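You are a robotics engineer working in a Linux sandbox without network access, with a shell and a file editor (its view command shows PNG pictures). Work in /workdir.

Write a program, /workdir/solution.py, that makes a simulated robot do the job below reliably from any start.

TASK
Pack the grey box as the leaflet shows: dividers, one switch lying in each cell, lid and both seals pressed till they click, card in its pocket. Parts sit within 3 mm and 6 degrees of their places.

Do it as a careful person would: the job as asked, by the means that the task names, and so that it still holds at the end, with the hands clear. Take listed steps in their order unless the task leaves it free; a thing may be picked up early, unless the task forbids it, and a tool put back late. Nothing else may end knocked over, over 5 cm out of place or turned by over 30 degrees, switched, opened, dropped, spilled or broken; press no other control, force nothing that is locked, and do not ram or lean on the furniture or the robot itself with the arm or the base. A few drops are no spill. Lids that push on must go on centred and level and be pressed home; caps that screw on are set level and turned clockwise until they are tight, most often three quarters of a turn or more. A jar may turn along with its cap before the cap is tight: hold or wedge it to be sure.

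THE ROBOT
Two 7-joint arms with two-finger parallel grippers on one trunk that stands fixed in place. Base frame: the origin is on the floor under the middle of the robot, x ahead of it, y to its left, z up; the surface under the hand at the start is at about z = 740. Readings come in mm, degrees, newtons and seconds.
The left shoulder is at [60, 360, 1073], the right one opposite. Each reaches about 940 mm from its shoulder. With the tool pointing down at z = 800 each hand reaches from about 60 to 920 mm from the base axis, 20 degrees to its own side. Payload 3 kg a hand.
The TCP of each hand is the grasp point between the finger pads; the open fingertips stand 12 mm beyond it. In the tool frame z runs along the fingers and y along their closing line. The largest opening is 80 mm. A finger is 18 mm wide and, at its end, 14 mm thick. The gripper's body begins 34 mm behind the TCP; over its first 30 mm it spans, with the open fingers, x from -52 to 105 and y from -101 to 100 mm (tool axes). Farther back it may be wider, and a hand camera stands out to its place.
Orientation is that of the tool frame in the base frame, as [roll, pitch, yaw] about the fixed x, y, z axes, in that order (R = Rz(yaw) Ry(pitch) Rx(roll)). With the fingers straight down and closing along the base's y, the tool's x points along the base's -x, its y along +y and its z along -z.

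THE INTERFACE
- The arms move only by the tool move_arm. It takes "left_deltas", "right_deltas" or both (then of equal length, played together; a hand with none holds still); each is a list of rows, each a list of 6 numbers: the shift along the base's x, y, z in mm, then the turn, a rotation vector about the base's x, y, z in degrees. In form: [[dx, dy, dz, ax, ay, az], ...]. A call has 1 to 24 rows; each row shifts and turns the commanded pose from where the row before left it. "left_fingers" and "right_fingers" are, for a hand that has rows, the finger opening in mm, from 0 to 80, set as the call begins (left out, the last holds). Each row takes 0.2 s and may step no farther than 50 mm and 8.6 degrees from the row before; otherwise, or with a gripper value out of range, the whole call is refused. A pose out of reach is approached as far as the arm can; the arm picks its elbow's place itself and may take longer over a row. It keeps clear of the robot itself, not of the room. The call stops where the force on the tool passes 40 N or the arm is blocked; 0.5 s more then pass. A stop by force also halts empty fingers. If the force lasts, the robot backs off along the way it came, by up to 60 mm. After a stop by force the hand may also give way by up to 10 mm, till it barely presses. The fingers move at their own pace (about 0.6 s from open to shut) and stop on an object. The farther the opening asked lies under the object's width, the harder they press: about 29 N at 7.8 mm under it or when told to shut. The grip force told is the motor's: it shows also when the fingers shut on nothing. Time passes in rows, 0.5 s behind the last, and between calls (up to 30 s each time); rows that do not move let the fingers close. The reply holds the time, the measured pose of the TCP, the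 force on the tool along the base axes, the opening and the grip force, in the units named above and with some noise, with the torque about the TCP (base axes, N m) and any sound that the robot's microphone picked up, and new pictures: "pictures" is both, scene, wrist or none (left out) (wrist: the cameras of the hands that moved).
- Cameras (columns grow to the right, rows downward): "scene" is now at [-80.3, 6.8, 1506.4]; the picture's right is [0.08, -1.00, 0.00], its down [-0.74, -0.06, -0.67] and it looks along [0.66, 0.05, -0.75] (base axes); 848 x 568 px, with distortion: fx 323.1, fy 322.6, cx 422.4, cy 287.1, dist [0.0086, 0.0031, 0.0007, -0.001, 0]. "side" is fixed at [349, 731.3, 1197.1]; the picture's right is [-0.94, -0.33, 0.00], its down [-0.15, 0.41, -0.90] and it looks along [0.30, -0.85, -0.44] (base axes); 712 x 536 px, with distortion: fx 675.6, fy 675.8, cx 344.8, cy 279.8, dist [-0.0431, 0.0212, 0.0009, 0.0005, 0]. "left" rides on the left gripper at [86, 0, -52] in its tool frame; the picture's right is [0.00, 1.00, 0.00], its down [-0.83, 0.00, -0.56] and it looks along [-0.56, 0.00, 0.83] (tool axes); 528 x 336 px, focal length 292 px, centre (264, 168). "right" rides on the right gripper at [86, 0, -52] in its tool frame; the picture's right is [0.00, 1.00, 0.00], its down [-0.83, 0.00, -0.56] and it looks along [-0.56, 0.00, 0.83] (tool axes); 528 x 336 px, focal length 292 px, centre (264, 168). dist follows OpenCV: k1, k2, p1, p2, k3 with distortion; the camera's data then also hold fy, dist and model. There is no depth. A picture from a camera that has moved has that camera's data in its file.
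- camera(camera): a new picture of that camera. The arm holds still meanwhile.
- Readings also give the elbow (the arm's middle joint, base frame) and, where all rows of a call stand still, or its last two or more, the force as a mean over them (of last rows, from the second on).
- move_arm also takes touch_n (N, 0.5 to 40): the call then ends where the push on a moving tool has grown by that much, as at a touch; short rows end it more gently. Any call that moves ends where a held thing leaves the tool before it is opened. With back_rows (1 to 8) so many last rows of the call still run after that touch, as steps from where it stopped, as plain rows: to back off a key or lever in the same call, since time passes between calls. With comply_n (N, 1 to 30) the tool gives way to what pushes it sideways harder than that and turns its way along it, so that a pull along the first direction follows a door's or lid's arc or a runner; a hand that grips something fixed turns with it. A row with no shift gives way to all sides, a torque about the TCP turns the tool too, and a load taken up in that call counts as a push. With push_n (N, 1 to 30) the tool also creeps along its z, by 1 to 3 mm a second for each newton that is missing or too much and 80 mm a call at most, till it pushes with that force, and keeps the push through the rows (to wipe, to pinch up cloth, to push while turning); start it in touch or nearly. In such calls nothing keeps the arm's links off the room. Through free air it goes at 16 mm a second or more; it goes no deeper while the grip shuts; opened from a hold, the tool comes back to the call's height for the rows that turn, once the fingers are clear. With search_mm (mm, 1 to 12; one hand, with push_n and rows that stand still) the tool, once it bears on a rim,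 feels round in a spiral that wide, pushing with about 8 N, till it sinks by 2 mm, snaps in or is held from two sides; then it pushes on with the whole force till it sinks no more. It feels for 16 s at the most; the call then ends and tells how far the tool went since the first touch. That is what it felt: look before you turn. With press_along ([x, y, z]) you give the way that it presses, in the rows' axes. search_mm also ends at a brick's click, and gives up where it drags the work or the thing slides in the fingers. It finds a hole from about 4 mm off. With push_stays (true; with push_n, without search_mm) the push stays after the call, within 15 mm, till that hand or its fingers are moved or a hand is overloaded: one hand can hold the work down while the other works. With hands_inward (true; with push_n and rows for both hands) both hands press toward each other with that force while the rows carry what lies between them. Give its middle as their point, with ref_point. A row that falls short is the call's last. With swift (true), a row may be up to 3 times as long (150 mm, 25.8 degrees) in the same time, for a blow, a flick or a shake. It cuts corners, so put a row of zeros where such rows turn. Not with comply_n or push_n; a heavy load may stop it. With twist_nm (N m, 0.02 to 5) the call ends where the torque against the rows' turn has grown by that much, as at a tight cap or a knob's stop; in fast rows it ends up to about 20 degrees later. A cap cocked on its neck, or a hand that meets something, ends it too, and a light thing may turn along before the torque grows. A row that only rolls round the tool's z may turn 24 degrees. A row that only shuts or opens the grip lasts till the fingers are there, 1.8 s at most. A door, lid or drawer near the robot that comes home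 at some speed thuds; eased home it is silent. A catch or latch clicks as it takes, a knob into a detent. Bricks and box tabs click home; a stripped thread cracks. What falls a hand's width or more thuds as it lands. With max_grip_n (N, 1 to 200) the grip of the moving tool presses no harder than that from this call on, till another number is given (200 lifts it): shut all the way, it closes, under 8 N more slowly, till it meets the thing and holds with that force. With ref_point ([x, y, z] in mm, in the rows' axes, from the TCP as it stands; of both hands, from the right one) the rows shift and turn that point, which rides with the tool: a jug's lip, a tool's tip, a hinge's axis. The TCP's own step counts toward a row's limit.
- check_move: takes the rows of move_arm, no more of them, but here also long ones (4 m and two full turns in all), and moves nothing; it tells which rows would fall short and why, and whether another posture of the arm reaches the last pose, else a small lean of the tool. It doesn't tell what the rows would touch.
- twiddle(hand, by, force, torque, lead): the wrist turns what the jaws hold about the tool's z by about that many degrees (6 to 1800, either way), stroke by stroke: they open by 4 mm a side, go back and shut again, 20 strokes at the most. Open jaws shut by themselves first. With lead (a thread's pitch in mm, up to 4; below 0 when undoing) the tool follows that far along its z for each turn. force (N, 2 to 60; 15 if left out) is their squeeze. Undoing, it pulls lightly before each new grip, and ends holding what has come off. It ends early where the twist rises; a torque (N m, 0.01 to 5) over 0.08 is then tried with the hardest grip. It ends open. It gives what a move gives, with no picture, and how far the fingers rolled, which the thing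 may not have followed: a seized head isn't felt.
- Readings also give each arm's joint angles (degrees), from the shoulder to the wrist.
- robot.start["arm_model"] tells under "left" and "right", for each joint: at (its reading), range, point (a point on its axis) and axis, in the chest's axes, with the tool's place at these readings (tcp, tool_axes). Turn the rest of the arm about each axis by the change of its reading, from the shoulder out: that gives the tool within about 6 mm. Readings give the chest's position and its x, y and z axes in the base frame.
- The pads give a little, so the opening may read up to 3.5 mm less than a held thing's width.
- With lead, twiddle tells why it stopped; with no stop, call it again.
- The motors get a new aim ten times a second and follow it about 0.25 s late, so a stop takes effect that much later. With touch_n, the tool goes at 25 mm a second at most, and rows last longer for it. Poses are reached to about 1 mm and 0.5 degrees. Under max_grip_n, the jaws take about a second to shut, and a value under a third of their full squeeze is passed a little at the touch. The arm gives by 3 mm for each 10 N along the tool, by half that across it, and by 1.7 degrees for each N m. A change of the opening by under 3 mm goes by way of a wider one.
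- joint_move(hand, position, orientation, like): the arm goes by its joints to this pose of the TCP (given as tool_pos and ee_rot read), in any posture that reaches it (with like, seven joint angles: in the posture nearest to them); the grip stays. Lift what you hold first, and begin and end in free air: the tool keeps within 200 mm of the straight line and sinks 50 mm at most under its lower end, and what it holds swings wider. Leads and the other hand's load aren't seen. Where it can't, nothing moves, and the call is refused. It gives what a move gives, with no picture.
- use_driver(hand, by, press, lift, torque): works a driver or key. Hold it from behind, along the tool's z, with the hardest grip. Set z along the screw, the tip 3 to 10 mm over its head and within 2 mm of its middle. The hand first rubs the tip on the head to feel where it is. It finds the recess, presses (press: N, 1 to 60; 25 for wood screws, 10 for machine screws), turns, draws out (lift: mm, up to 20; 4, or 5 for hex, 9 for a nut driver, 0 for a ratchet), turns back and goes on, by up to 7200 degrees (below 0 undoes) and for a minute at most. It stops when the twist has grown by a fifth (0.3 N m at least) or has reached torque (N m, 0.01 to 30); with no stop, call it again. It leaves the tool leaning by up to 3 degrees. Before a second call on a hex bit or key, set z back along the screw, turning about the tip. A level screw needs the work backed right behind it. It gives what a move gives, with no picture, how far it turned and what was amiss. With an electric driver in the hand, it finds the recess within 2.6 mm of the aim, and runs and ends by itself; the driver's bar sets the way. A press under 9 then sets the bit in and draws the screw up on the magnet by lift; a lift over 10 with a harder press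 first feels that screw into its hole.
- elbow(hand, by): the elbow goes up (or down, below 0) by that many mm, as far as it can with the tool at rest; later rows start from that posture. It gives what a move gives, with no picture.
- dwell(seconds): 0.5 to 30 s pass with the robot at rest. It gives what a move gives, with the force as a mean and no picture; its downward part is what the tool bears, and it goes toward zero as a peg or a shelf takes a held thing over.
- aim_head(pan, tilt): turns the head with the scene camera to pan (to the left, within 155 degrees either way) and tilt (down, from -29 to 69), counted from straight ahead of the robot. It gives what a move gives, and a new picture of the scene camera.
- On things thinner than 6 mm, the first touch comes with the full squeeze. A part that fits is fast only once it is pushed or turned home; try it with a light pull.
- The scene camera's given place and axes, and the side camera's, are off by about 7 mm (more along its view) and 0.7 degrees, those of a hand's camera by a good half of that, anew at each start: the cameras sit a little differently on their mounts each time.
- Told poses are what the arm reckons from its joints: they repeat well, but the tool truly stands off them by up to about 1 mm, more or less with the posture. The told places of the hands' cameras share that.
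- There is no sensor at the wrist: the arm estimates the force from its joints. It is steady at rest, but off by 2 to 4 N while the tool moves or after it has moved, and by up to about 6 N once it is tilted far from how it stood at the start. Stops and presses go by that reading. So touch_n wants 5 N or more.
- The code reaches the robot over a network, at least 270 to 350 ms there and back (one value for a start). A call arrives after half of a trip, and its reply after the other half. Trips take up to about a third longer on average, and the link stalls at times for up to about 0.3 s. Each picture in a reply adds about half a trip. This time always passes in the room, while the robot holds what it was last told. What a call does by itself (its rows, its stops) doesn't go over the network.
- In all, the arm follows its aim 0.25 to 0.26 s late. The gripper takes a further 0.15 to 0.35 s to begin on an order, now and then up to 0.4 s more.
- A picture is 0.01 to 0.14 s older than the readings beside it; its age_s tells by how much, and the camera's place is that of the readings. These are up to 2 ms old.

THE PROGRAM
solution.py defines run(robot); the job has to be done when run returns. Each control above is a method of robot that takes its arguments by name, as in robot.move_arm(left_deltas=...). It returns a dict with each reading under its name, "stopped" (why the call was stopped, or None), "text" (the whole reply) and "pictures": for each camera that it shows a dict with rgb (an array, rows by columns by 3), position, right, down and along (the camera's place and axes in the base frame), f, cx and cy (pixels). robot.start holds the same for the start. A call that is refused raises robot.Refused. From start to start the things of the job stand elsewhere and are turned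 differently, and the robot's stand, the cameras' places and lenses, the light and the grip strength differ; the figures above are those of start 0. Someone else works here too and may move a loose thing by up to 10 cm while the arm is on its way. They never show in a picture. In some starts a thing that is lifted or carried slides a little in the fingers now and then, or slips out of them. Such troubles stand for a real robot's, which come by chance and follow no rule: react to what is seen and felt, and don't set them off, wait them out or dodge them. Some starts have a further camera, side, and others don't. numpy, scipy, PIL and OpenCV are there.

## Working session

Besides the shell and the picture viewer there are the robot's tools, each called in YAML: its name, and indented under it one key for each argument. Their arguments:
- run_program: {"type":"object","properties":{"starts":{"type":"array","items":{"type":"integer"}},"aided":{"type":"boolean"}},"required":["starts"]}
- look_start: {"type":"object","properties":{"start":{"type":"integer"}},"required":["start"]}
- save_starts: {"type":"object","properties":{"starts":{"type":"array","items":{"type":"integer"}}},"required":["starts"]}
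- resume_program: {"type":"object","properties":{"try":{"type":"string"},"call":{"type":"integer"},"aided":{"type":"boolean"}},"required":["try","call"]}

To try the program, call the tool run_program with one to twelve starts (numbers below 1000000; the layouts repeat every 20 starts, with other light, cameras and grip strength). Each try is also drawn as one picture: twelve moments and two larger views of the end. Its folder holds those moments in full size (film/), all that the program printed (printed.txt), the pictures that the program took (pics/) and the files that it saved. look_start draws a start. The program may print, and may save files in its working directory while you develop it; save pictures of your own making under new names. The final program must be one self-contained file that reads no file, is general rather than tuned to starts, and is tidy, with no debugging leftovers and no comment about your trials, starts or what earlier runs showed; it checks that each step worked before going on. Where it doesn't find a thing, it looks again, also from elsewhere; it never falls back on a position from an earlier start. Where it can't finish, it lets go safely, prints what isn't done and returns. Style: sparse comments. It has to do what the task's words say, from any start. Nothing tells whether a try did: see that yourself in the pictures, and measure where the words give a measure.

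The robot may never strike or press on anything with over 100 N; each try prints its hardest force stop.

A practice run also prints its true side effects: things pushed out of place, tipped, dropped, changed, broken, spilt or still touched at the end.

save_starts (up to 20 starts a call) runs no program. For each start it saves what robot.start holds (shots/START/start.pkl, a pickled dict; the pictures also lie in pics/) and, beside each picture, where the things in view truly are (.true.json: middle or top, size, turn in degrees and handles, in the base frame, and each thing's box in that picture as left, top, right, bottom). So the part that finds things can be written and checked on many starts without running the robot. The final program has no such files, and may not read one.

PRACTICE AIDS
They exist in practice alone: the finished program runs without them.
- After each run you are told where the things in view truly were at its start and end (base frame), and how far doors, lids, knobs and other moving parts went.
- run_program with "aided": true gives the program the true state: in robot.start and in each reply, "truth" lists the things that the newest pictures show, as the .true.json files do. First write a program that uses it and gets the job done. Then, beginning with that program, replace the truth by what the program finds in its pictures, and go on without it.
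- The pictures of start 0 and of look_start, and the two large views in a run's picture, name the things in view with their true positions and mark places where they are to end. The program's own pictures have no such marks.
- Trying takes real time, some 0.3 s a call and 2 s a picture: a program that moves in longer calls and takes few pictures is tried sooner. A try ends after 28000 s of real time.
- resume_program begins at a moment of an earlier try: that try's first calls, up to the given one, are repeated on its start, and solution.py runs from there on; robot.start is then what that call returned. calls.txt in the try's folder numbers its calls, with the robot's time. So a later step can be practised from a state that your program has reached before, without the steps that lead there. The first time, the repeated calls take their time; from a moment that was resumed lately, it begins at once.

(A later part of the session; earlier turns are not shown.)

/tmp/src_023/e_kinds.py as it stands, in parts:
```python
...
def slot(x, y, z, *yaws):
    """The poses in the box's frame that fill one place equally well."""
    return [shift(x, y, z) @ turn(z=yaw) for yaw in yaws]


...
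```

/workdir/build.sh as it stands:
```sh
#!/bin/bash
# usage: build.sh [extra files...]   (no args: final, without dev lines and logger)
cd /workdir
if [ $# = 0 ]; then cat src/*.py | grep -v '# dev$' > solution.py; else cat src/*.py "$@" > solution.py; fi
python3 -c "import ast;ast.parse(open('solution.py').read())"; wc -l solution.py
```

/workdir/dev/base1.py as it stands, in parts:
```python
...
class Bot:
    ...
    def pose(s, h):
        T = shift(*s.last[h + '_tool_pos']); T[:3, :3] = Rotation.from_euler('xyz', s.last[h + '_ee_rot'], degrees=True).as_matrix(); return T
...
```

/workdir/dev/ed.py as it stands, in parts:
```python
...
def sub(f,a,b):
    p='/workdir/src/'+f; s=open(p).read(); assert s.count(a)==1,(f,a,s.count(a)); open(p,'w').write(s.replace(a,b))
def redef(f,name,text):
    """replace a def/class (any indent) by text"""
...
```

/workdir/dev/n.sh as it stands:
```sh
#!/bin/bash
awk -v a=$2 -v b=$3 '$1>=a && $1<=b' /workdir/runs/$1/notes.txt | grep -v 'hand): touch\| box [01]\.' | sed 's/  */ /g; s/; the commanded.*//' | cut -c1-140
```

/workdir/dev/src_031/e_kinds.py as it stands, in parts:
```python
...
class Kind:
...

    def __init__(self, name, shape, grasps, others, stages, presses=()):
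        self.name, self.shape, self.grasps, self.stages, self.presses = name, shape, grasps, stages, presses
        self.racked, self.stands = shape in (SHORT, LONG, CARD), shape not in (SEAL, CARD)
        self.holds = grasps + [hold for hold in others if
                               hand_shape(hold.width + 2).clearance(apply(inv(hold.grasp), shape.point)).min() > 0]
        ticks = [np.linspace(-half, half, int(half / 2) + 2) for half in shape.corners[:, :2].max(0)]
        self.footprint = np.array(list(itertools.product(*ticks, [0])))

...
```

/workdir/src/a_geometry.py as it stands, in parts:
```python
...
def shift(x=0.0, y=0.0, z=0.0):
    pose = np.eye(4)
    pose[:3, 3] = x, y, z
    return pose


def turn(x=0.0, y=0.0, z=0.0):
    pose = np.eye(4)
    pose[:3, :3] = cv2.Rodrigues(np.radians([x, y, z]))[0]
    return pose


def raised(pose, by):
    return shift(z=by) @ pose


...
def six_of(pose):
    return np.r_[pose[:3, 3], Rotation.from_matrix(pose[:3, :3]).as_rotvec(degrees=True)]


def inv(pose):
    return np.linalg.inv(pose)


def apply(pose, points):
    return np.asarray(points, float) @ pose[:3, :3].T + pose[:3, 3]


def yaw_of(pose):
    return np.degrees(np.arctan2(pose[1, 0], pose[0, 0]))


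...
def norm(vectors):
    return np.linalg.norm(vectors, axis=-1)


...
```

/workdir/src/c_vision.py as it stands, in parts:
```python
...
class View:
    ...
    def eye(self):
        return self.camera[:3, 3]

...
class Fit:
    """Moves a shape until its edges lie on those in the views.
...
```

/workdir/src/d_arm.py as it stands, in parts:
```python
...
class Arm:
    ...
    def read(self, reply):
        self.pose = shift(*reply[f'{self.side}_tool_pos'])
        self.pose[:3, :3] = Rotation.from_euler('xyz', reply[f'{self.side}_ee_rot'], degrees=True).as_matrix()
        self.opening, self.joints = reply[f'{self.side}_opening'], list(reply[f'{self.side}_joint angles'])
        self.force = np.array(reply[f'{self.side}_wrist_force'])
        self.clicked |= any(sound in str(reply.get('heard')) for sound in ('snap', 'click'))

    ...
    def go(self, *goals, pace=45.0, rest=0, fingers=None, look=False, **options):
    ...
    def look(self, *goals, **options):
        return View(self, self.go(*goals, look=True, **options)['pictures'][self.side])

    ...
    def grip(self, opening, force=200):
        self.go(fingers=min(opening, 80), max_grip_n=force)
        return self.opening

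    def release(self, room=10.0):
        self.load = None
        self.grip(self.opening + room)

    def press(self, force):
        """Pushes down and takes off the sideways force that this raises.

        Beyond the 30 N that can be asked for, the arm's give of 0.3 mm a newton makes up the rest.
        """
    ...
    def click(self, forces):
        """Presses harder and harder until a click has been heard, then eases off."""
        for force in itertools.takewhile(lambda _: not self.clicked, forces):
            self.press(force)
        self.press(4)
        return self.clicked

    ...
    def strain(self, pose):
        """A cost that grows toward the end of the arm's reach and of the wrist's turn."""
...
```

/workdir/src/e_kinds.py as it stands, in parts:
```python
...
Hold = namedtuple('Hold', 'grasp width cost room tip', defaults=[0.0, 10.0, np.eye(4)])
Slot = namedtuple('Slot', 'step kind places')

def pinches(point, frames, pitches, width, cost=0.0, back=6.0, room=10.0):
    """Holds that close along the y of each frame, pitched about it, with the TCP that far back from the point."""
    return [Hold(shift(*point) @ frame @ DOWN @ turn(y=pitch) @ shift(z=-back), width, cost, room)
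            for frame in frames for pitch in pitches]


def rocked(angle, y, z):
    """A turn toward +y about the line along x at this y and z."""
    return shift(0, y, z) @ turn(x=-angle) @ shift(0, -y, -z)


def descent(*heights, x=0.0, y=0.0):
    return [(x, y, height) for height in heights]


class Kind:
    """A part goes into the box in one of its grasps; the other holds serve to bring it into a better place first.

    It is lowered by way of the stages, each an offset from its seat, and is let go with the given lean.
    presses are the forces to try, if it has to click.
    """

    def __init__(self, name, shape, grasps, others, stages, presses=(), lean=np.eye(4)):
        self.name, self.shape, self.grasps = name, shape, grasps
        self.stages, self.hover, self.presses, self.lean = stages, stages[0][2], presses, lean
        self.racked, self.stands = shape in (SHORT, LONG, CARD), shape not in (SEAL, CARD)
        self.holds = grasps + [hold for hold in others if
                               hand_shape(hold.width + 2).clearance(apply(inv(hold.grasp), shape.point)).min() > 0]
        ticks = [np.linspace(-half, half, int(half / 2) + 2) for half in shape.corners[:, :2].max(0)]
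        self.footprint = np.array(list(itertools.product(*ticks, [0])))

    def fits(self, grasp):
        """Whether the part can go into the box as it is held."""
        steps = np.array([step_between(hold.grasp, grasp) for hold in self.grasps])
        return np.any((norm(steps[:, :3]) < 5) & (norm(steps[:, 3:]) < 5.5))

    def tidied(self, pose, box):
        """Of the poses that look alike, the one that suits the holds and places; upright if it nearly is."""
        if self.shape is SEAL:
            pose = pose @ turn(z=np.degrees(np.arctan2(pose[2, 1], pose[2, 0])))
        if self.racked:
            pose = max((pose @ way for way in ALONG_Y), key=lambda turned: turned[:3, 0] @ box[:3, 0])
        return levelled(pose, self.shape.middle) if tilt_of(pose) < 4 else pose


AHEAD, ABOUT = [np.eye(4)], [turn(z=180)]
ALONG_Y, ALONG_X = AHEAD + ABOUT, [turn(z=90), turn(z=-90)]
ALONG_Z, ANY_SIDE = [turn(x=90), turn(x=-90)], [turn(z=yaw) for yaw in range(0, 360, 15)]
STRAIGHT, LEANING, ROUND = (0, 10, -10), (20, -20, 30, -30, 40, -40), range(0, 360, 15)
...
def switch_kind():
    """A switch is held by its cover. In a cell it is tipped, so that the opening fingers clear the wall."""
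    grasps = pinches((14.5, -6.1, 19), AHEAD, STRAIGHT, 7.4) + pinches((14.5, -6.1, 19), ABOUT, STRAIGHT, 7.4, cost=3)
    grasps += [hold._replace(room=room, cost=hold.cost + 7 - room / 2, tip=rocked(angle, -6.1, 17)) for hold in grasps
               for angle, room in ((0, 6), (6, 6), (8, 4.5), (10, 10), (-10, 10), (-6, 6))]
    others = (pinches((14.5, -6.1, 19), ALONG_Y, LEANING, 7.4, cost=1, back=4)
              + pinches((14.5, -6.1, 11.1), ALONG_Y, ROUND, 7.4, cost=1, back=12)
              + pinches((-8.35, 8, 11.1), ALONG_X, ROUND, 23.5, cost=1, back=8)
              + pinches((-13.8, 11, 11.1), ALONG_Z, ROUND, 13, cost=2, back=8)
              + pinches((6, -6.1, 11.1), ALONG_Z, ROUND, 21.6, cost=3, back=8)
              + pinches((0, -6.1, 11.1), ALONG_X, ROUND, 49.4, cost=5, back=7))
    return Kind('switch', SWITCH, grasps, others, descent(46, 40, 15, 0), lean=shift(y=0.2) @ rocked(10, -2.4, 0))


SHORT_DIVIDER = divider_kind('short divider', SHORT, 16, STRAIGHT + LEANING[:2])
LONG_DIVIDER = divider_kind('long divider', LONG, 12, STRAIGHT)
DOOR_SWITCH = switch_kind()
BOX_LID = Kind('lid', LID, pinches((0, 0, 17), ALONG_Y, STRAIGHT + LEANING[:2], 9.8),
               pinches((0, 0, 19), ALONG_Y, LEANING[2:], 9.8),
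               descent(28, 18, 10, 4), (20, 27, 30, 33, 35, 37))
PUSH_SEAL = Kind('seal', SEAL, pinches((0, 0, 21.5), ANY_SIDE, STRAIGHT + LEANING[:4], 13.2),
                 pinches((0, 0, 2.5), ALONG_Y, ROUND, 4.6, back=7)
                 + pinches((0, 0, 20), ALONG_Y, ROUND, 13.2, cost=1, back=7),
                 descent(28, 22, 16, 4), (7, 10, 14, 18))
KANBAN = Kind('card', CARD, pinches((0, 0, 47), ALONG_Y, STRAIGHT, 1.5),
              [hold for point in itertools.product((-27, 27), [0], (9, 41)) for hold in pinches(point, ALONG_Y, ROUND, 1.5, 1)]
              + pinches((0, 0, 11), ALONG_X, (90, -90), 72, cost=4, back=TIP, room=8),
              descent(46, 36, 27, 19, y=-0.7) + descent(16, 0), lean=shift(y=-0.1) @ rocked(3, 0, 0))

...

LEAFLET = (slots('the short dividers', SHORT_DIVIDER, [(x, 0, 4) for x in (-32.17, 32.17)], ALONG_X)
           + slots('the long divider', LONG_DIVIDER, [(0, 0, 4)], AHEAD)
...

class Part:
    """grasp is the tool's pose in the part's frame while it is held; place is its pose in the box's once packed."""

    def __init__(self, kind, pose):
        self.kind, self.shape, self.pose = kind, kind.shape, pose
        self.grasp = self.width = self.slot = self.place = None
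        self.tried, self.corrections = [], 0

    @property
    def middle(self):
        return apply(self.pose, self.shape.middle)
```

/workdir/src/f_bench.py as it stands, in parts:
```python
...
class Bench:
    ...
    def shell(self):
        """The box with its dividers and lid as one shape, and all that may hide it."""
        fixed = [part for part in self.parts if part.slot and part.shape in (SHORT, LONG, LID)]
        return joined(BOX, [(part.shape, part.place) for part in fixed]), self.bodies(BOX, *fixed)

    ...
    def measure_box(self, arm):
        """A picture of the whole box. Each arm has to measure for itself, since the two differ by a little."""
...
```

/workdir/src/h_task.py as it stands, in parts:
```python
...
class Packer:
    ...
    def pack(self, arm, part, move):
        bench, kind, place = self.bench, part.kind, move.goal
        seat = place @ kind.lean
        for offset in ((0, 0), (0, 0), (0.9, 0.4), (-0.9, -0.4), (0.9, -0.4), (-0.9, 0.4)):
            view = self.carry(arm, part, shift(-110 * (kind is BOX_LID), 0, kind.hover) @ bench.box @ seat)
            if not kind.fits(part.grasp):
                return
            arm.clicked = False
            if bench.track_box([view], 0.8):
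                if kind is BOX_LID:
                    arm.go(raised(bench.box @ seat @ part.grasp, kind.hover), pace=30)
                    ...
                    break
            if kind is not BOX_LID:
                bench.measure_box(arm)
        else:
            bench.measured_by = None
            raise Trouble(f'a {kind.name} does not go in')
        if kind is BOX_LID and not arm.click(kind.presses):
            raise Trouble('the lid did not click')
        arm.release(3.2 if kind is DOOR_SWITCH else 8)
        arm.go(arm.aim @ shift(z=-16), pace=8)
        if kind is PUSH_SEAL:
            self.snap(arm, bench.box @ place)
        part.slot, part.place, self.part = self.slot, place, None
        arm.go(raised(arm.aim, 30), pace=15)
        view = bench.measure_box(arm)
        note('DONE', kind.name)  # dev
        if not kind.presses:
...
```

```bash
cd /workdir; cat > dev/x6.py <<'E'
RESUME = ('033_start16', 172)
def _snapshot(): pass
def experiment(P):
    a = P.arms[0]; b = P.bench; part = a.load; a.load = None; b.measured_by = a; a.aim = a.pose
    a.grip(10.5); a.go(a.aim @ shift(z=-16), raised(a.aim, 50), pace=10); b.measure_box(a); grasp = DOOR_SWITCH.grasps[0].grasp
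    def see(cell, pose):
        v = a.look(); shell, blinds = b.shell()
        f = Fit([v], shell, b.box, (0.3, 3, 0.1, 0.05, 0.05, 1.5), blinds, shift(*a.pose[:3, 3]) @ turn(z=yaw_of(b.box))); b.box = f.pose
        return apply(inv(b.box @ cell), a.pose[:3, 3])[1] - pose[1, 3]
    used = [p.place[:2, 3] for p in b.parts if p.slot and p.kind is DOOR_SWITCH] + [P.slot.places[0][:2, 3]]
    print(used, six_of(b.box))
    a = P.arms[1]; b.measure_box(a)
    for row in (1, -1):
        xs = [x for x in (64.33, 0, -64.33) if all(norm(u - (x, 28.25 * row)) > 5 for u in used)]
        x = min(xs, key=lambda x: a.strain(b.box @ shift(x, 28.25 * row, 4) @ rocked(10, -2.4, 0) @ grasp)); print(x, a.strain(b.box @ shift(x, 28.25 * row, 4) @ rocked(10, -2.4, 0) @ grasp))
        for up in (0, 2):
            for rock in (0, 4, 7, 10):
                out = []; cell = shift(x, 28.25 * row, 4); pose = rocked(rock, -2.4, 0) @ raised(grasp, up); mid = 5.8 - 0.6 * row - 0.5 * rock
                for side in (-1, 1, -1, 1):
                    goal = b.box @ cell @ shift(y=mid + 3.5 * side) @ pose
                    a.go(raised(goal, 40), fingers=7.4, rest=2); a.go(goal, pace=10, rest=1)
                    a.go(fingers=20); y1 = see(cell, pose); out.append(f'{y1:.1f}({a.opening})')
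                    a.go(fingers=7.4); a.go(raised(a.aim, 40), pace=15)
                print(row, up, rock, f'{mid:.1f}', *out)
E
./build.sh dev/logger.py dev/x6.py dev/restore.py
```

```text
1683 solution.py
```

resume_program:
  try: "033_start16"
  call: 173

```text
start 16: the program ran to its end; ended at 960 s after 389 calls; force stops 0; side effects: none; picture: runs/038_start16/film.png
truly, at the start (base frame, mm): grey returnable box middle [664.0, -96.0, 760.0], turned -90.0 degrees; short divider middle [519.0, -198.0, 759.0], turned -90.0 degrees; short divider middle [485.0, -198.0, 759.0], turned -90.0 degrees; long divider middle [553.0, -198.0, 759.0], turned -90.0 degrees; finished switch middle [838.0, 236.0, 751.0], turned 6.0 degrees; finished switch middle [785.0, -27.0, 751.0], turned 59.0 degrees; finished switch middle [662.0, 189.0, 751.0], turned -81.0 degrees; finished switch middle [678.0, 90.0, 751.0], turned -24.0 degrees; finished switch middle [744.0, 163.0, 751.0], turned 89.0 degrees; finished switch middle [758.0, 80.0, 751.0], turned -16.0 degrees; pink kanban card middle [450.0, -198.0, 768.0], turned -90.0 degrees; yellow box lid middle [514.0, 53.0, 753.0], turned -91.0 degrees; red push seal middle [798.0, -129.0, 752.0], turned -67.0 degrees; red push seal middle [577.0, -94.0, 752.0], turned 120.0 degrees; long cream post middle [532.0, 360.0, 787.0], turned -90.0 degrees; small yellow bin middle [538.0, 278.0, 761.0], turned 3.0 degrees
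truly, at the end (base frame, mm): grey returnable box middle [692.0, -129.0, 760.0], turned -86.0 degrees; short divider middle [696.0, -96.0, 760.0], turned -177.0 degrees; short divider middle [700.0, -160.0, 760.0], turned -177.0 degrees; long divider middle [698.0, -128.0, 760.0], turned -86.0 degrees; finished switch middle [838.0, 236.0, 751.0], turned 6.0 degrees; finished switch middle [785.0, -27.0, 751.0], turned 59.0 degrees; finished switch middle [722.0, -60.0, 755.0], turned -83.0 degrees; finished switch middle [678.0, 90.0, 751.0], turned -24.0 degrees; finished switch middle [744.0, 163.0, 751.0], turned 89.0 degrees; finished switch middle [758.0, 80.0, 751.0], turned -16.0 degrees; pink kanban card middle [450.0, -198.0, 768.0], turned -90.0 degrees; yellow box lid middle [514.0, 53.0, 753.0], turned -91.0 degrees; red push seal middle [798.0, -129.0, 752.0], turned -67.0 degrees; red push seal middle [577.0, -94.0, 752.0], turned 120.0 degrees; short blue post middle [532.0, 598.0, 775.0], turned -90.0 degrees; green sign middle [456.0, 510.0, 766.0], turned -90.0 degrees
truly, parts that move: first cover tip slides from 0 (shut) to 4 (open) mm: 0 at the start, 0 to 0 on the way, 0 at the end
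[array([-64.33,  28.25])] [670.29 -95.49 740.61  -0.    -0.   -90.16]
64.33 3.661258737220783
1 0 0 5.2 4.9(19.6) 4.3(20.2) 4.5(20.2) 4.6(20.2)
1 0 4 3.2 1.5(18.8) 2.2(19.3) 1.7(19.3) 2.3(19.3)
1 0 7 1.7 -0.1(17.9) 0.9(18.8) 0.0(17.9) 3.2(18.5)
1 0 10 0.2 -1.0(16.8) 3.5(18.5) -2.4(17.1) 0.0(18.5)
1 2 0 5.2 3.1(19.9) 5.3(19.6) 3.1(19.9) 4.8(19.9)
1 2 4 3.2 1.6(19.6) 2.4(20.2) 1.9(20.2) 1.6(20.2)
1 2 7 1.7 -0.3(18.5) 1.3(19.0) -0.3(18.8) 1.6(19.3)
1 2 10 0.2 -2.6(17.6) -1.1(19.3) -2.4(17.6) 2.7(18.8)
64.33 2.541136913037694
-1 0 0 6.4 8.0(20.2) 9.6(20.2) 7.7(19.6) 9.5(20.4)
-1 0 4 4.4 4.1(19.3) 5.7(19.9) 4.1(19.3) 5.7(19.3)
-1 0 7 2.9 2.5(19.6) 2.6(20.2) 2.6(20.2) 2.7(20.2)
-1 0 10 1.4 -2.5(18.5) 1.8(19.0) -2.5(18.5) 1.4(19.3)
-1 2 0 6.4 7.3(19.3) 9.6(19.9) 5.0(19.6) 9.5(19.9)
-1 2 4 4.4 3.8(19.9) 7.4(19.6) 3.7(19.9) 7.2(19.6)
-1 2 7 2.9 -0.1(20.2) 6.1(19.3) 3.1(19.6) 5.4(20.2)
-1 2 10 1.4 -1.7(19.6) 2.5(19.9) 1.8(19.3) 2.2(19.6)

cpu 8 s, calls 390
```

```bash
cd /workdir/dev
python3 - <<'E'
from ed import *
sub('e_kinds.py', "Slot = namedtuple('Slot', 'step kind places')", "# A slot has one or more places that look alike. lean is how the part is tilted from its place as it is let go.\nSlot = namedtuple('Slot', 'step kind places lean')")
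sub('e_kinds.py', """    It is lowered by way of the stages, each an offset from its seat, and is let go with the given lean.
    presses are the forces to try, if it has to click.
""", """    It is lowered by way of the stages, each an offset from its seat. presses are the forces to try, if it has to click.
""")
sub('e_kinds.py', "presses=(), lean=np.eye(4)):", "presses=()):")
sub('e_kinds.py', "self.stages, self.hover, self.presses, self.lean = stages, stages[0][2], presses, lean", "self.stages, self.hover, self.presses = stages, stages[0][2], presses")
sub('e_kinds.py', """    \"\"\"A switch is held by its cover. In a cell it is tipped, so that the opening fingers clear the wall.\"\"\"
    grasps = pinches((14.5, -6.1, 19), AHEAD, STRAIGHT, 7.4) + pinches((14.5, -6.1, 19), ABOUT, STRAIGHT, 7.4, cost=3)
""", """    grasps = pinches((14.5, -6.1, 21), AHEAD, STRAIGHT, 7.4) + pinches((14.5, -6.1, 21), ABOUT, STRAIGHT, 7.4, cost=3)
""")
sub('e_kinds.py', "descent(46, 40, 15, 0), lean=shift(y=0.2) @ rocked(10, -2.4, 0))", "descent(46, 40, 15, 0))")
sub('e_kinds.py', "descent(16, 0), lean=shift(y=-0.1) @ rocked(3, 0, 0))", "descent(16, 0))")
redef('e_kinds.py', 'slots', '''
def slots(step, kind, xs, y, z, turns, lean=np.eye(4)):
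    return [Slot(step, kind, [shift(x, y, z) @ way for way in turns], lean) for x in xs]
''')
s=open('/workdir/src/e_kinds.py').read()
a=s.index('LEAFLET = ('); b=s.index('class Part:')
s=s[:a]+'''# A switch is tipped in its cell, so that the opening fingers clear the walls.
CELLS = (-64.33, 0, 64.33)
LEAFLET = (slots('the short dividers', SHORT_DIVIDER, (-32.17, 32.17), 0, 4, ALONG_X)
           + slots('the long divider', LONG_DIVIDER, [0], 0, 4, AHEAD)
           + slots('the back row of switches', DOOR_SWITCH, CELLS, 28.25, 4, AHEAD, rocked(7.5, -2.4, 0))
           + slots('the front row of switches', DOOR_SWITCH, CELLS, -28.25, 4, AHEAD, rocked(10, -2.4, 0))
           + slots('the lid', BOX_LID, [0], 0, 33.6, ALONG_Y)
           + slots('the seals', PUSH_SEAL, (-110, 110), 0, 25.2, ANY_SIDE[::2])
           + slots('the card', KANBAN, [0], -66.4, 4, AHEAD, shift(y=-0.1) @ rocked(3, 0, 0)))


'''+s[b:]
open('/workdir/src/e_kinds.py','w').write(s)
sub('h_task.py', "seat = place @ kind.lean", "seat = place @ self.slot.lean")
redef('d_arm.py', 'release', '''
    def release(self, room=10.0):
        """Where there is little room the grip is eased first, so that the jaws overshoot less."""
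        self.load, held = None, self.opening
        if room < 5:
            self.grip(held - 0.3)
        self.grip(held + room)
''')
sub('h_task.py', "arm.release(3.2 if", "arm.release(3.4 if")
E
cd ..; ./build.sh dev/logger.py
```

```text
1646 solution.py
```

run_program:
  starts: [1,2,3,4,5,6]
  aided: true

```text
start 1: the program ran to its end; ended at 438 s after 151 calls; force stops 0; side effects: none; picture: runs/039_start1/film.png
truly, at the start (base frame, mm): grey returnable box middle [640.0, -78.0, 760.0], turned -87.0 degrees; short divider middle [469.0, -148.0, 759.0], turned -90.0 degrees; short divider middle [435.0, -148.0, 759.0], turned -90.0 degrees; long divider middle [503.0, -148.0, 759.0], turned -90.0 degrees; finished switch middle [572.0, 214.0, 751.0], turned -14.0 degrees; finished switch middle [569.0, 117.0, 751.0], turned -1.0 degrees; finished switch middle [784.0, 256.0, 751.0], turned -28.0 degrees; finished switch middle [653.0, 142.0, 751.0], turned -9.0 degrees; finished switch middle [679.0, 241.0, 751.0], turned 110.0 degrees; finished switch middle [739.0, 159.0, 751.0], turned -117.0 degrees; pink kanban card middle [400.0, -148.0, 768.0], turned -90.0 degrees; yellow box lid middle [444.0, 130.0, 753.0], turned -84.0 degrees; red push seal middle [619.0, -270.0, 752.0], turned -5.0 degrees; red push seal middle [529.0, -92.0, 752.0], turned -40.0 degrees; white glide track middle [638.0, 323.0, 759.0], turned -90.0 degrees; grey pipe rail middle [636.0, 400.0, 760.0], turned 0.0 degrees
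truly, at the end (base frame, mm): grey returnable box middle [652.0, -92.0, 760.0], turned -84.0 degrees; short divider middle [654.0, -60.0, 760.0], turned -174.0 degrees; short divider middle [661.0, -123.0, 760.0], turned -174.0 degrees; long divider middle [658.0, -92.0, 760.0], turned -84.0 degrees; finished switch middle [679.0, -24.0, 755.0], turned -84.0 degrees; finished switch middle [623.0, -44.0, 755.0], turned -155.0 degrees; finished switch middle [784.0, 256.0, 751.0], turned -28.0 degrees; finished switch middle [653.0, 142.0, 751.0], turned -9.0 degrees; finished switch middle [679.0, 241.0, 751.0], turned 110.0 degrees; finished switch middle [739.0, 159.0, 751.0], turned -117.0 degrees; pink kanban card middle [400.0, -148.0, 768.0], turned -90.0 degrees; yellow box lid middle [444.0, 130.0, 753.0], turned -84.0 degrees; red push seal middle [619.0, -270.0, 752.0], turned -5.0 degrees; red push seal middle [529.0, -92.0, 752.0], turned -40.0 degrees; short blue post middle [482.0, 472.0, 775.0], turned -90.0 degrees; short blue post middle [482.0, 648.0, 775.0], turned -90.0 degrees
truly, parts that move: first cover tip slides from 0 (shut) to 4 (open) mm: 0 at the start, 0 to 0 on the way, 0 at the end; second cover tip slides from 0 (shut) to 4 (open) mm: 0 at the start, 0 to 0 on the way, 0 at the end
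Stopped: a switch is out of reach. Not done: the back row of switches, the front row of switches, the lid, the seals, the card.
111 a part slipped out of the fingers; 117 a switch is out of reach; 120 a switch is out of reach; 123 a switch is out of reach; 126 a switch is out of reach; 129 a switch is out of reach; 132 a switch is out of reach; 135 a switch is out of reach; 138 a switch is out of reach; 141 a switch is out of reach; 144 a switch is out of reach; 147 a switch is out of reach
cpu 48 s, calls 152

start 2: the program ran to its end; ended at 674 s after 318 calls; force stops 0; side effects: none; picture: runs/039_start2/film.png
truly, at the start (base frame, mm): grey returnable box middle [568.0, -97.0, 760.0], turned -90.0 degrees; short divider middle [419.0, -198.0, 759.0], turned -90.0 degrees; short divider middle [385.0, -198.0, 759.0], turned -90.0 degrees; long divider middle [453.0, -198.0, 759.0], turned -90.0 degrees; finished switch middle [503.0, 138.0, 751.0], turned -170.0 degrees; finished switch middle [683.0, -104.0, 751.0], turned -100.0 degrees; finished switch middle [590.0, 189.0, 751.0], turned 12.0 degrees; finished switch middle [588.0, 114.0, 751.0], turned -18.0 degrees; finished switch middle [688.0, 152.0, 751.0], turned -39.0 degrees; finished switch middle [683.0, 27.0, 751.0], turned -4.0 degrees; pink kanban card middle [350.0, -198.0, 768.0], turned -90.0 degrees; yellow box lid middle [386.0, 32.0, 753.0], turned -88.0 degrees; red push seal middle [695.0, -50.0, 752.0], turned -55.0 degrees; red push seal middle [681.0, -343.0, 752.0], turned -98.0 degrees; white glide track middle [588.0, 273.0, 759.0], turned -90.0 degrees; grey pipe rail middle [586.0, 350.0, 760.0], turned 0.0 degrees
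truly, at the end (base frame, mm): grey returnable box middle [567.0, -98.0, 760.0], turned -89.0 degrees; short divider middle [573.0, -65.0, 760.0], turned -179.0 degrees; short divider middle [573.0, -129.0, 760.0], turned -179.0 degrees; long divider middle [573.0, -98.0, 760.0], turned -89.0 degrees; finished switch middle [603.0, -97.0, 755.0], turned -85.0 degrees; finished switch middle [602.0, -161.0, 755.0], turned -89.0 degrees; finished switch middle [600.0, -33.0, 755.0], turned -89.0 degrees; finished switch middle [544.0, -33.0, 755.0], turned -89.0 degrees; finished switch middle [545.0, -162.0, 755.0], turned -89.0 degrees; finished switch middle [545.0, -98.0, 755.0], turned -89.0 degrees; pink kanban card middle [508.0, -99.0, 769.0], turned -89.0 degrees; yellow box lid middle [573.0, -98.0, 786.0], turned -89.0 degrees; red push seal middle [574.0, -208.0, 778.0], turned 96.0 degrees; red push seal middle [571.0, 12.0, 778.0], turned 83.0 degrees; short blue post middle [432.0, 598.0, 775.0], turned -90.0 degrees; first cover tip middle [590.0, -578.0, 758.0], slid to 0.0 (shut 0.0, open 4.0)
truly, parts that move: first cover tip slides from 0 (shut) to 4 (open) mm: 0 at the start, 0 to 0 on the way, 0 at the end; second cover tip slides from 0 (shut) to 4 (open) mm: 0 at the start, 0 to 0 on the way, 0 at the end; fourth cover tip slides from 0 (shut) to 4 (open) mm: 0 at the start, 0 to 0 on the way, 0 at the end
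202 the fingers missed a switch
cpu 42 s, calls 319

start 3: the program ran to its end; ended at 666 s after 310 calls; force stops 0; side effects: none; picture: runs/039_start3/film.png
truly, at the start (base frame, mm): grey returnable box middle [600.0, -94.0, 760.0], turned -88.0 degrees; short divider middle [469.0, -198.0, 759.0], turned -90.0 degrees; short divider middle [435.0, -198.0, 759.0], turned -90.0 degrees; long divider middle [503.0, -198.0, 759.0], turned -90.0 degrees; finished switch middle [562.0, 192.0, 751.0], turned -172.0 degrees; finished switch middle [731.0, -98.0, 751.0], turned 129.0 degrees; finished switch middle [640.0, 192.0, 751.0], turned 48.0 degrees; finished switch middle [628.0, 100.0, 751.0], turned -41.0 degrees; finished switch middle [713.0, 200.0, 751.0], turned 2.0 degrees; finished switch middle [720.0, 68.0, 751.0], turned -11.0 degrees; pink kanban card middle [400.0, -198.0, 768.0], turned -90.0 degrees; yellow box lid middle [445.0, 96.0, 753.0], turned -88.0 degrees; red push seal middle [742.0, -220.0, 752.0], turned -177.0 degrees; red push seal middle [666.0, -322.0, 752.0], turned -85.0 degrees; small yellow bin middle [488.0, 278.0, 761.0], turned 3.0 degrees; white glide track middle [638.0, 273.0, 759.0], turned -90.0 degrees
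truly, at the end (base frame, mm): grey returnable box middle [601.0, -93.0, 760.0], turned -88.0 degrees; short divider middle [607.0, -125.0, 760.0], turned -178.0 degrees; short divider middle [606.0, -61.0, 760.0], turned -178.0 degrees; long divider middle [606.0, -93.0, 760.0], turned -88.0 degrees; finished switch middle [635.0, -28.0, 755.0], turned -85.0 degrees; finished switch middle [637.0, -156.0, 755.0], turned -87.0 degrees; finished switch middle [579.0, -94.0, 755.0], turned -89.0 degrees; finished switch middle [634.0, -92.0, 755.0], turned -88.0 degrees; finished switch middle [576.0, -30.0, 755.0], turned -88.0 degrees; finished switch middle [580.0, -157.0, 755.0], turned -88.0 degrees; pink kanban card middle [541.0, -95.0, 769.0], turned -89.0 degrees; yellow box lid middle [606.0, -93.0, 786.0], turned -88.0 degrees; red push seal middle [609.0, -203.0, 778.0], turned 155.0 degrees; red push seal middle [603.0, 17.0, 778.0], turned -114.0 degrees; short blue post middle [482.0, 598.0, 775.0], turned -90.0 degrees; steel pipe clip middle [478.0, 482.0, 753.0], turned -82.0 degrees
truly, parts that move: first cover tip slides from 0 (shut) to 4 (open) mm: 0 at the start, 0 to 0 on the way, 0 at the end; second cover tip slides from 0 (shut) to 4 (open) mm: 0 at the start, 0 to 0 on the way, 0 at the end
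106 the fingers missed a switch
cpu 39 s, calls 311

start 4: the program ran to its end; ended at 933 s after 415 calls; force stops 0; side effects: none; picture: runs/039_start4/film.png
truly, at the start (base frame, mm): grey returnable box middle [509.0, -107.0, 760.0], turned -89.0 degrees; short divider middle [369.0, -198.0, 759.0], turned -90.0 degrees; short divider middle [335.0, -198.0, 759.0], turned -90.0 degrees; long divider middle [403.0, -198.0, 759.0], turned -90.0 degrees; finished switch middle [645.0, 93.0, 751.0], turned -169.0 degrees; finished switch middle [488.0, 83.0, 751.0], turned -22.0 degrees; finished switch middle [529.0, 173.0, 751.0], turned 87.0 degrees; finished switch middle [572.0, 74.0, 751.0], turned 3.0 degrees; finished switch middle [720.0, 196.0, 751.0], turned 83.0 degrees; finished switch middle [645.0, -47.0, 751.0], turned 105.0 degrees; pink kanban card middle [300.0, -198.0, 768.0], turned -90.0 degrees; yellow box lid middle [341.0, 54.0, 753.0], turned -90.0 degrees; red push seal middle [400.0, -327.0, 752.0], turned 22.0 degrees; red push seal middle [525.0, -339.0, 752.0], turned 35.0 degrees; second cover tip middle [540.0, -514.0, 758.0], slid to 0.0 (shut 0.0, open 4.0); fourth cover tip middle [620.0, -514.0, 758.0], slid to 0.0 (shut 0.0, open 4.0)
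truly, at the end (base frame, mm): grey returnable box middle [510.0, -106.0, 760.0], turned -88.0 degrees; short divider middle [514.0, -74.0, 760.0], turned -178.0 degrees; short divider middle [517.0, -137.0, 760.0], turned -178.0 degrees; long divider middle [515.0, -105.0, 760.0], turned -88.0 degrees; finished switch middle [485.0, -42.0, 755.0], turned -89.0 degrees; finished switch middle [542.0, -40.0, 755.0], turned -86.0 degrees; finished switch middle [487.0, -108.0, 755.0], turned -88.0 degrees; finished switch middle [544.0, -104.0, 755.0], turned -86.0 degrees; finished switch middle [489.0, -171.0, 755.0], turned -87.0 degrees; finished switch middle [547.0, -168.0, 755.0], turned -85.0 degrees; pink kanban card middle [451.0, -108.0, 769.0], turned -88.0 degrees; yellow box lid middle [516.0, -105.0, 786.0], turned -88.0 degrees; red push seal middle [511.0, 4.0, 778.0], turned -156.0 degrees; red push seal middle [520.0, -215.0, 778.0], turned 128.0 degrees; first cover tip middle [540.0, -578.0, 758.0], slid to 0.0 (shut 0.0, open 4.0); second cover tip middle [540.0, -514.0, 758.0], slid to 0.0 (shut 0.0, open 4.0)
truly, parts that move: second cover tip slides from 0 (shut) to 4 (open) mm: 0 at the start, 0 to 0 on the way, 0 at the end; fourth cover tip slides from 0 (shut) to 4 (open) mm: 0 at the start, 0 to 0 on the way, 0 at the end; first cover tip slides from 0 (shut) to 4 (open) mm: 0 at the start, 0 to 0 on the way, 0 at the end
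126 the fingers missed a switch; 303 a card is not where it was; 342 a card is not where it was; 369 a part slipped out of the fingers
cpu 65 s, calls 416

start 5: the program ran to its end; ended at 709 s after 332 calls; force stops 0; side effects: none; picture: runs/039_start5/film.png
truly, at the start (base frame, mm): grey returnable box middle [664.0, 45.0, 760.0], turned -87.0 degrees; short divider middle [519.0, -48.0, 759.0], turned -90.0 degrees; short divider middle [485.0, -48.0, 759.0], turned -90.0 degrees; long divider middle [553.0, -48.0, 759.0], turned -90.0 degrees; finished switch middle [622.0, 294.0, 751.0], turned -8.0 degrees; finished switch middle [651.0, 216.0, 751.0], turned 5.0 degrees; finished switch middle [662.0, 356.0, 751.0], turned -177.0 degrees; finished switch middle [803.0, 343.0, 751.0], turned 156.0 degrees; finished switch middle [745.0, 231.0, 751.0], turned 111.0 degrees; finished switch middle [804.0, -74.0, 751.0], turned 36.0 degrees; pink kanban card middle [450.0, -48.0, 768.0], turned -90.0 degrees; yellow box lid middle [495.0, 209.0, 753.0], turned -93.0 degrees; red push seal middle [638.0, -169.0, 752.0], turned -135.0 degrees; red push seal middle [747.0, -114.0, 752.0], turned -158.0 degrees; white glide track middle [688.0, 423.0, 759.0], turned -90.0 degrees; second cover tip middle [690.0, -364.0, 758.0], slid to 0.0 (shut 0.0, open 4.0)
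truly, at the end (base frame, mm): grey returnable box middle [663.0, 43.0, 760.0], turned -87.0 degrees; short divider middle [668.0, 75.0, 760.0], turned 3.0 degrees; short divider middle [671.0, 12.0, 760.0], turned -177.0 degrees; long divider middle [669.0, 43.0, 760.0], turned -87.0 degrees; finished switch middle [694.0, 109.0, 755.0], turned -86.0 degrees; finished switch middle [697.0, 44.0, 755.0], turned -87.0 degrees; finished switch middle [700.0, -18.0, 755.0], turned -87.0 degrees; finished switch middle [644.0, -22.0, 755.0], turned -87.0 degrees; finished switch middle [642.0, 42.0, 755.0], turned -86.0 degrees; finished switch middle [637.0, 106.0, 755.0], turned -87.0 degrees; pink kanban card middle [605.0, 40.0, 769.0], turned -87.0 degrees; yellow box lid middle [669.0, 44.0, 786.0], turned -87.0 degrees; red push seal middle [675.0, -66.0, 778.0], turned 18.0 degrees; red push seal middle [663.0, 153.0, 778.0], turned -154.0 degrees; long cream post middle [532.0, 510.0, 787.0], turned -90.0 degrees; short blue post middle [532.0, 572.0, 775.0], turned -90.0 degrees
truly, parts that move: second cover tip slides from 0 (shut) to 4 (open) mm: 0 at the start, 0 to 0 on the way, 0 at the end; first cover tip slides from 0 (shut) to 4 (open) mm: 0 at the start, 0 to 0 on the way, 0 at the end
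189 a switch is not where it was
cpu 44 s, calls 333

start 6: the program ran to its end; ended at 760 s after 358 calls; force stops 0; side effects: none; picture: runs/039_start6/film.png
truly, at the start (base frame, mm): grey returnable box middle [609.0, -51.0, 760.0], turned -92.0 degrees; short divider middle [469.0, -148.0, 759.0], turned -90.0 degrees; short divider middle [435.0, -148.0, 759.0], turned -90.0 degrees; long divider middle [503.0, -148.0, 759.0], turned -90.0 degrees; finished switch middle [571.0, 188.0, 751.0], turned 1.0 degrees; finished switch middle [562.0, 118.0, 751.0], turned -7.0 degrees; finished switch middle [658.0, 124.0, 751.0], turned 85.0 degrees; finished switch middle [823.0, 245.0, 751.0], turned -174.0 degrees; finished switch middle [669.0, 243.0, 751.0], turned 101.0 degrees; finished switch middle [725.0, 31.0, 751.0], turned 86.0 degrees; pink kanban card middle [400.0, -148.0, 768.0], turned -90.0 degrees; yellow box lid middle [455.0, 99.0, 753.0], turned -89.0 degrees; red push seal middle [468.0, -53.0, 752.0], turned 36.0 degrees; red push seal middle [589.0, -294.0, 752.0], turned 140.0 degrees; second cover tip middle [640.0, -464.0, 758.0], slid to 0.0 (shut 0.0, open 4.0); black switch cover middle [654.0, -466.0, 748.0], turned -9.0 degrees
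truly, at the end (base frame, mm): grey returnable box middle [607.0, -50.0, 760.0], turned -92.0 degrees; short divider middle [614.0, -18.0, 760.0], turned 178.0 degrees; short divider middle [612.0, -82.0, 760.0], turned 178.0 degrees; long divider middle [613.0, -50.0, 760.0], turned -92.0 degrees; finished switch middle [643.0, 13.0, 755.0], turned -91.0 degrees; finished switch middle [639.0, -115.0, 755.0], turned -90.0 degrees; finished switch middle [641.0, -51.0, 755.0], turned -89.0 degrees; finished switch middle [588.0, 16.0, 755.0], turned -95.0 degrees; finished switch middle [585.0, -50.0, 755.0], turned -91.0 degrees; finished switch middle [584.0, -113.0, 755.0], turned -92.0 degrees; pink kanban card middle [549.0, -48.0, 769.0], turned -92.0 degrees; yellow box lid middle [613.0, -50.0, 786.0], turned -92.0 degrees; red push seal middle [617.0, 60.0, 778.0], turned 45.0 degrees; red push seal middle [609.0, -160.0, 778.0], turned 167.0 degrees; short blue post middle [482.0, 472.0, 775.0], turned -90.0 degrees; short blue post middle [482.0, 648.0, 775.0], turned -90.0 degrees
truly, parts that move: second cover tip slides from 0 (shut) to 4 (open) mm: 0 at the start, 0 to 0 on the way, 0 at the end; first cover tip slides from 0 (shut) to 4 (open) mm: 0 at the start, 0 to 0 on the way, 0 at the end
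290 a part slipped out of the fingers
cpu 46 s, calls 359
```

```bash
cd /workdir; dev/n.sh 039_start1 85 120 | cut -c1-220; cd dev; python3 kick.py 039; python3 score.py 039
```

```text
88 grip 7.10 [ 0.4 -0.7 1.2]
90 MOVE pack 1.34 left [-64.33 28.25 4. 0. 0. 0. ]
91 held switch 0.77 151 [-0.26 -0.01 -0.37 -0.3 0.67 0.41] 7.10
95 gap 0.36
100 box 3.00 0.91 1231 [-0.6 -0.32 -0.19 -0.05 0. 0.1 ]
100 DONE switch
100 track switch 0.89 111 [-0.69 0.84 -0.1 -0.07 -0. 0.55]
100 ADMIT switch [-0.69 0.84 -0.1 -0.07 -0. 0.55]
100 PLAN switch pack 4.77 right [568.94 117.58 -0.43] [64.33 28.25 0. ] hold 7.40 0.00 0.00
103 box 3.00 0.90 1229 [-0.48 -0.5 -0.67 -0.08 0.05 -0.01]
104 track switch 0.90 171 [-0.56 -1.27 -0.49 -0.13 0.06 -0.28]
108 grip 7.10 [-1.1 -0.4 0.3]
110 MOVE pack 3.52 right [64.33 28.25 4. 0. 0. 0. ]
111 !! stopped in row 10 (right hand): the held thing left the tool
111 TROUBLE a part slipped out of the fingers
114 box 3.00 0.27 2739 [ 8.34 0.58 0.04 -0.01 -0.01 1.07]
115 box 3.00 0.23 1202 [ 6.55 -1.73 0.3 -0. -0. 0.29]
117 box 3.00 0.89 1231 [0.73 0.53 0.14 0.02 0.04 0. ]
117 locate [(1.16, 0.8, 373), (1.15, 0.79, 372), (0.86, 0.51, 367), (0.81, 0.45, 319)]
117 located switch 1.16 0.80 [622.92 -44.51 765.92 -38.06 175.3 0.31]
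117 TROUBLE a switch is out of reach
120 box 3.00 0.89 2828 [ 0.36 0.16 -0.31 0. -0.03 -0.07]
120 located switch 1 0.81 [622.96 -44.55 765.77 -38.16 175.32 0.67]
120 TROUBLE a switch is out of reach
start call arm row | clearance tipz closeup-dy | boxmove jolt | final x y yaw | open dt
[[  4.  146.    1.    1.    0.3  22.7  -0.9  -0.1   0.   -1.    1.4   2.1   7.    1. ]
 [  6.   95.    0.    1.    0.4  22.2   0.   -0.    0.   -0.3   1.    1.2   7.2   1. ]
 [  5.   95.    0.    1.    0.4  22.1  -0.3  -0.1   0.    0.7   0.4   0.2   7.2   1.1]
 [  3.  125.    0.    1.    0.5  22.3   0.1   0.    0.   -0.4  -0.1  -0.6   7.5   1. ]
 [  3.  146.    1.    1.    0.6  22.8   0.4  -0.1   0.   -0.6   1.1   0.3   7.5   1. ]
 [  5.  113.    0.    1.    0.6  22.5  -0.2  -0.1   0.   -0.7   0.2   0.5   7.2   1.1]
 [  5.  131.    0.    1.    0.6  21.9   0.3  -0.1   0.   -1.4  -0.2  -0.7   7.2   1.1]
 [  4.  113.    0.    1.    0.7  22.2  -0.2  -0.1   0.   -0.9   1.    0.6   7.    1.1]
 [  2.  113.    0.    1.    0.8  22.2   0.   -0.    0.   -0.3  -0.1   0.4   7.3   1. ]
 [  4.   95.    0.    1.    0.9  23.    0.1  -0.4   0.   -1.1   1.1   1.9   7.    1. ]
 [  4.  166.    0.   -1.    0.9  25.2  -0.3  -0.2   0.   -0.4   0.5  -1.3   7.    1. ]
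 [  6.  113.    0.    1.    1.   22.5   0.5  -0.8   0.   -1.4   1.6   1.5   7.6   1.5]
 [  3.  166.    0.   -1.    1.1  22.3  -0.1   0.    0.   -0.3   0.5   0.5   7.5   1. ]
 [  2.  149.    0.   -1.    1.1  23.5  -0.2  -0.6   0.   -0.9   0.9   0.8   7.3   1. ]
 [  2.  131.    0.    1.    1.1  23.9   0.6   0.3   0.   -0.9   0.2  -0.2   7.3   1.1]
 [  2.  185.    0.   -1.    1.1  23.4   0.2  -0.1   0.   -0.6   0.7  -0.    7.3   1. ]
 [  4.  185.    0.   -1.    1.2  23.3  -0.4  -0.4   0.   -0.2   0.    1.    7.    1.1]
 [  1.   95.    0.    1.    1.2  22.5   0.   -0.7   0.   -0.7   0.8   0.5   7.1   1. ]
 [  6.  132.    0.    1.    1.3  22.6   0.5  -0.2   0.   -0.5   1.5   3.    7.6   1.5]
 [  3.  202.    0.   -1.    1.4  24.    0.5  -0.2   0.   -0.9   0.1  -0.6   7.5   1. ]
 [  2.   95.    0.    1.    1.4  22.4   0.4  -0.6   0.   -1.3   1.3   3.6   7.3   1.1]
 [  3.   95.    0.    1.    1.6  22.3   0.2  -0.    0.   -0.8   2.1   2.    7.5   1. ]
 [  2.  167.    0.   -1.    1.7  23.7   0.4   0.    0.   -1.   -0.3  -0.4   7.3   1. ]
 [  5.  167.    0.   -1.    1.8  23.2  -0.3  -0.2   0.   -0.5   0.2   0.    7.2   1. ]
 [  4.  204.    0.   -1.    1.9  24.5   0.3  -0.    0.    0.5   0.1  -0.3   7.    1.1]
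 [  6.  169.    0.   -1.    2.1  23.5   0.8   0.1   0.    0.2   2.1   1.3   7.2   1.1]
 [  5.  238.    0.   -1.    2.1  23.6   0.8  -0.1   0.   -0.5   0.4   0.1   7.2   1.1]
 [  6.  224.    0.   -1.    2.3  25.8   0.4   0.7   0.   -1.    0.9  -2.1   7.6   1.5]
 [  6.  151.    0.   -1.    2.5  23.2   0.7   0.4   0.    0.2   2.7   0.    7.6   1.6]
 [  6.  206.    0.   -1.    2.6  23.4   0.9   0.8   0.   -0.6   2.3   0.4   7.2   1. ]
 [  5.  205.    0.   -1.    2.7  24.1   0.2   0.4   0.   -0.3   0.9   1.    7.2   1.2]
 [  6.  188.    0.   -1.    2.9  23.1   1.3   0.6   0.   -0.3   2.9   0.9   7.6   1.5]
 [  3.  184.    0.   -1.    3.3  24.    1.    0.4   0.    0.2   1.7  -0.2   7.5   1. ]]
[  4.  151.2   0.1  -0.    1.4  23.1   0.2  -0.    0.   -0.5   0.9   0.5   7.3   1.1] [ 1.5 41.5  0.2  1.   0.8  0.9  0.5  0.4  0.   0.5  0.8  1.1  0.2  0.2]
== 039_start1 152 calls
  done 4 clicks 0 detours 0
  switches x [ -0.5  13.6 -10.6  24.7  -6.7  16.8] y [ -0.3  -1.6 133.4  -8.8  27.4  78.5] yaw [   0.  -71.   56.   75. -166.  -33.] tilt 180.0
  slide 91 finished switch [ 0.1 -0.4  0.9 -5.4] z 78 ['pictures']
== 039_start2 319 calls
  done 14 clicks 0 detours 0
  switches x [-0.4 -0.7 -0.1 -1.1 -0.7 -0.4] y [ 1.8 -0.4 -0.1  0.4 -0.9  0.3] yaw [ 4. -0. -0. -0. -0. -0.] tilt 0.0
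  slide 109 finished switch [ 0.5  0.9  0.6 -3.2] z 77 ['pictures']
  slide 127 finished switch [-0.3 -0.8 -0.8 -2.6] z 78 ['pictures']
== 039_start3 311 calls
  done 13 clicks 0 detours 0
  switches x [ 0.6 -0.1  0.2  0.2  0.5 -1.1] y [ 2.  -0.5  0.2 -1.2 -0.5 -1. ] yaw [ 3.  1. -1. -0. -0. -0.] tilt 0.0
  slide 141 finished switch [-0.4 -0.4  0.5 -3.2] z 91 []
== 039_start4 416 calls
  done 14 clicks 0 detours 0
  switches x [-0.5 -0.5  1.2 -0.8 -0.1 -1.1] y [-0.5  0.  -0.8 -0.2 -1.   0.6] yaw [-1.  2. -0.  2.  1.  3.] tilt 0.0
  slide 162 finished switch [ 1.4 -0.   0.1  4.7] z 78 ['pictures']
  slide 357 pink kanban card [  0.3  -0.4   0.2 -87.1] z 158 ['pictures']
  slide 382 pink kanban card [  0.3   0.2  -0.1 -18.3] z 102 ['pictures']
== 039_start5 333 calls
  done 13 clicks 0 detours 0
  switches x [ 0.   0.8 -1.5 -0.4 -0.1  0.1] y [ 0.2 -0.2 -0.5 -0.1  1.2 -0.4] yaw [1. 0. 0. 0. 1. 0.] tilt 0.0
  slide 70 long divider [ 0.2 -0.   3.2  1.9] z 81 ['pictures']
  slide 147 finished switch [-0.2 -0.   1.   4. ] z 83 ['pictures']
== 039_start6 359 calls
  done 16 clicks 0 detours 0
  switches x [ 0.1 -0.5 -0.2 -1.   0.8 -0.6] y [-0.5 -0.  -0.2  1.   0.3  1.5] yaw [ 1.  2.  3. -3.  1.  0.] tilt 0.0
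  slide 91 finished switch [ 0.2  0.3  0.6 -4.2] z 77 ['pictures']
  slide 220 finished switch [0.5 1.  0.  3.6] z 77 ['pictures']
  slide 34 short divider [ 0.5 -0.1 -0.3 -2.7] z 35 ['push_n', 'press_along']
```

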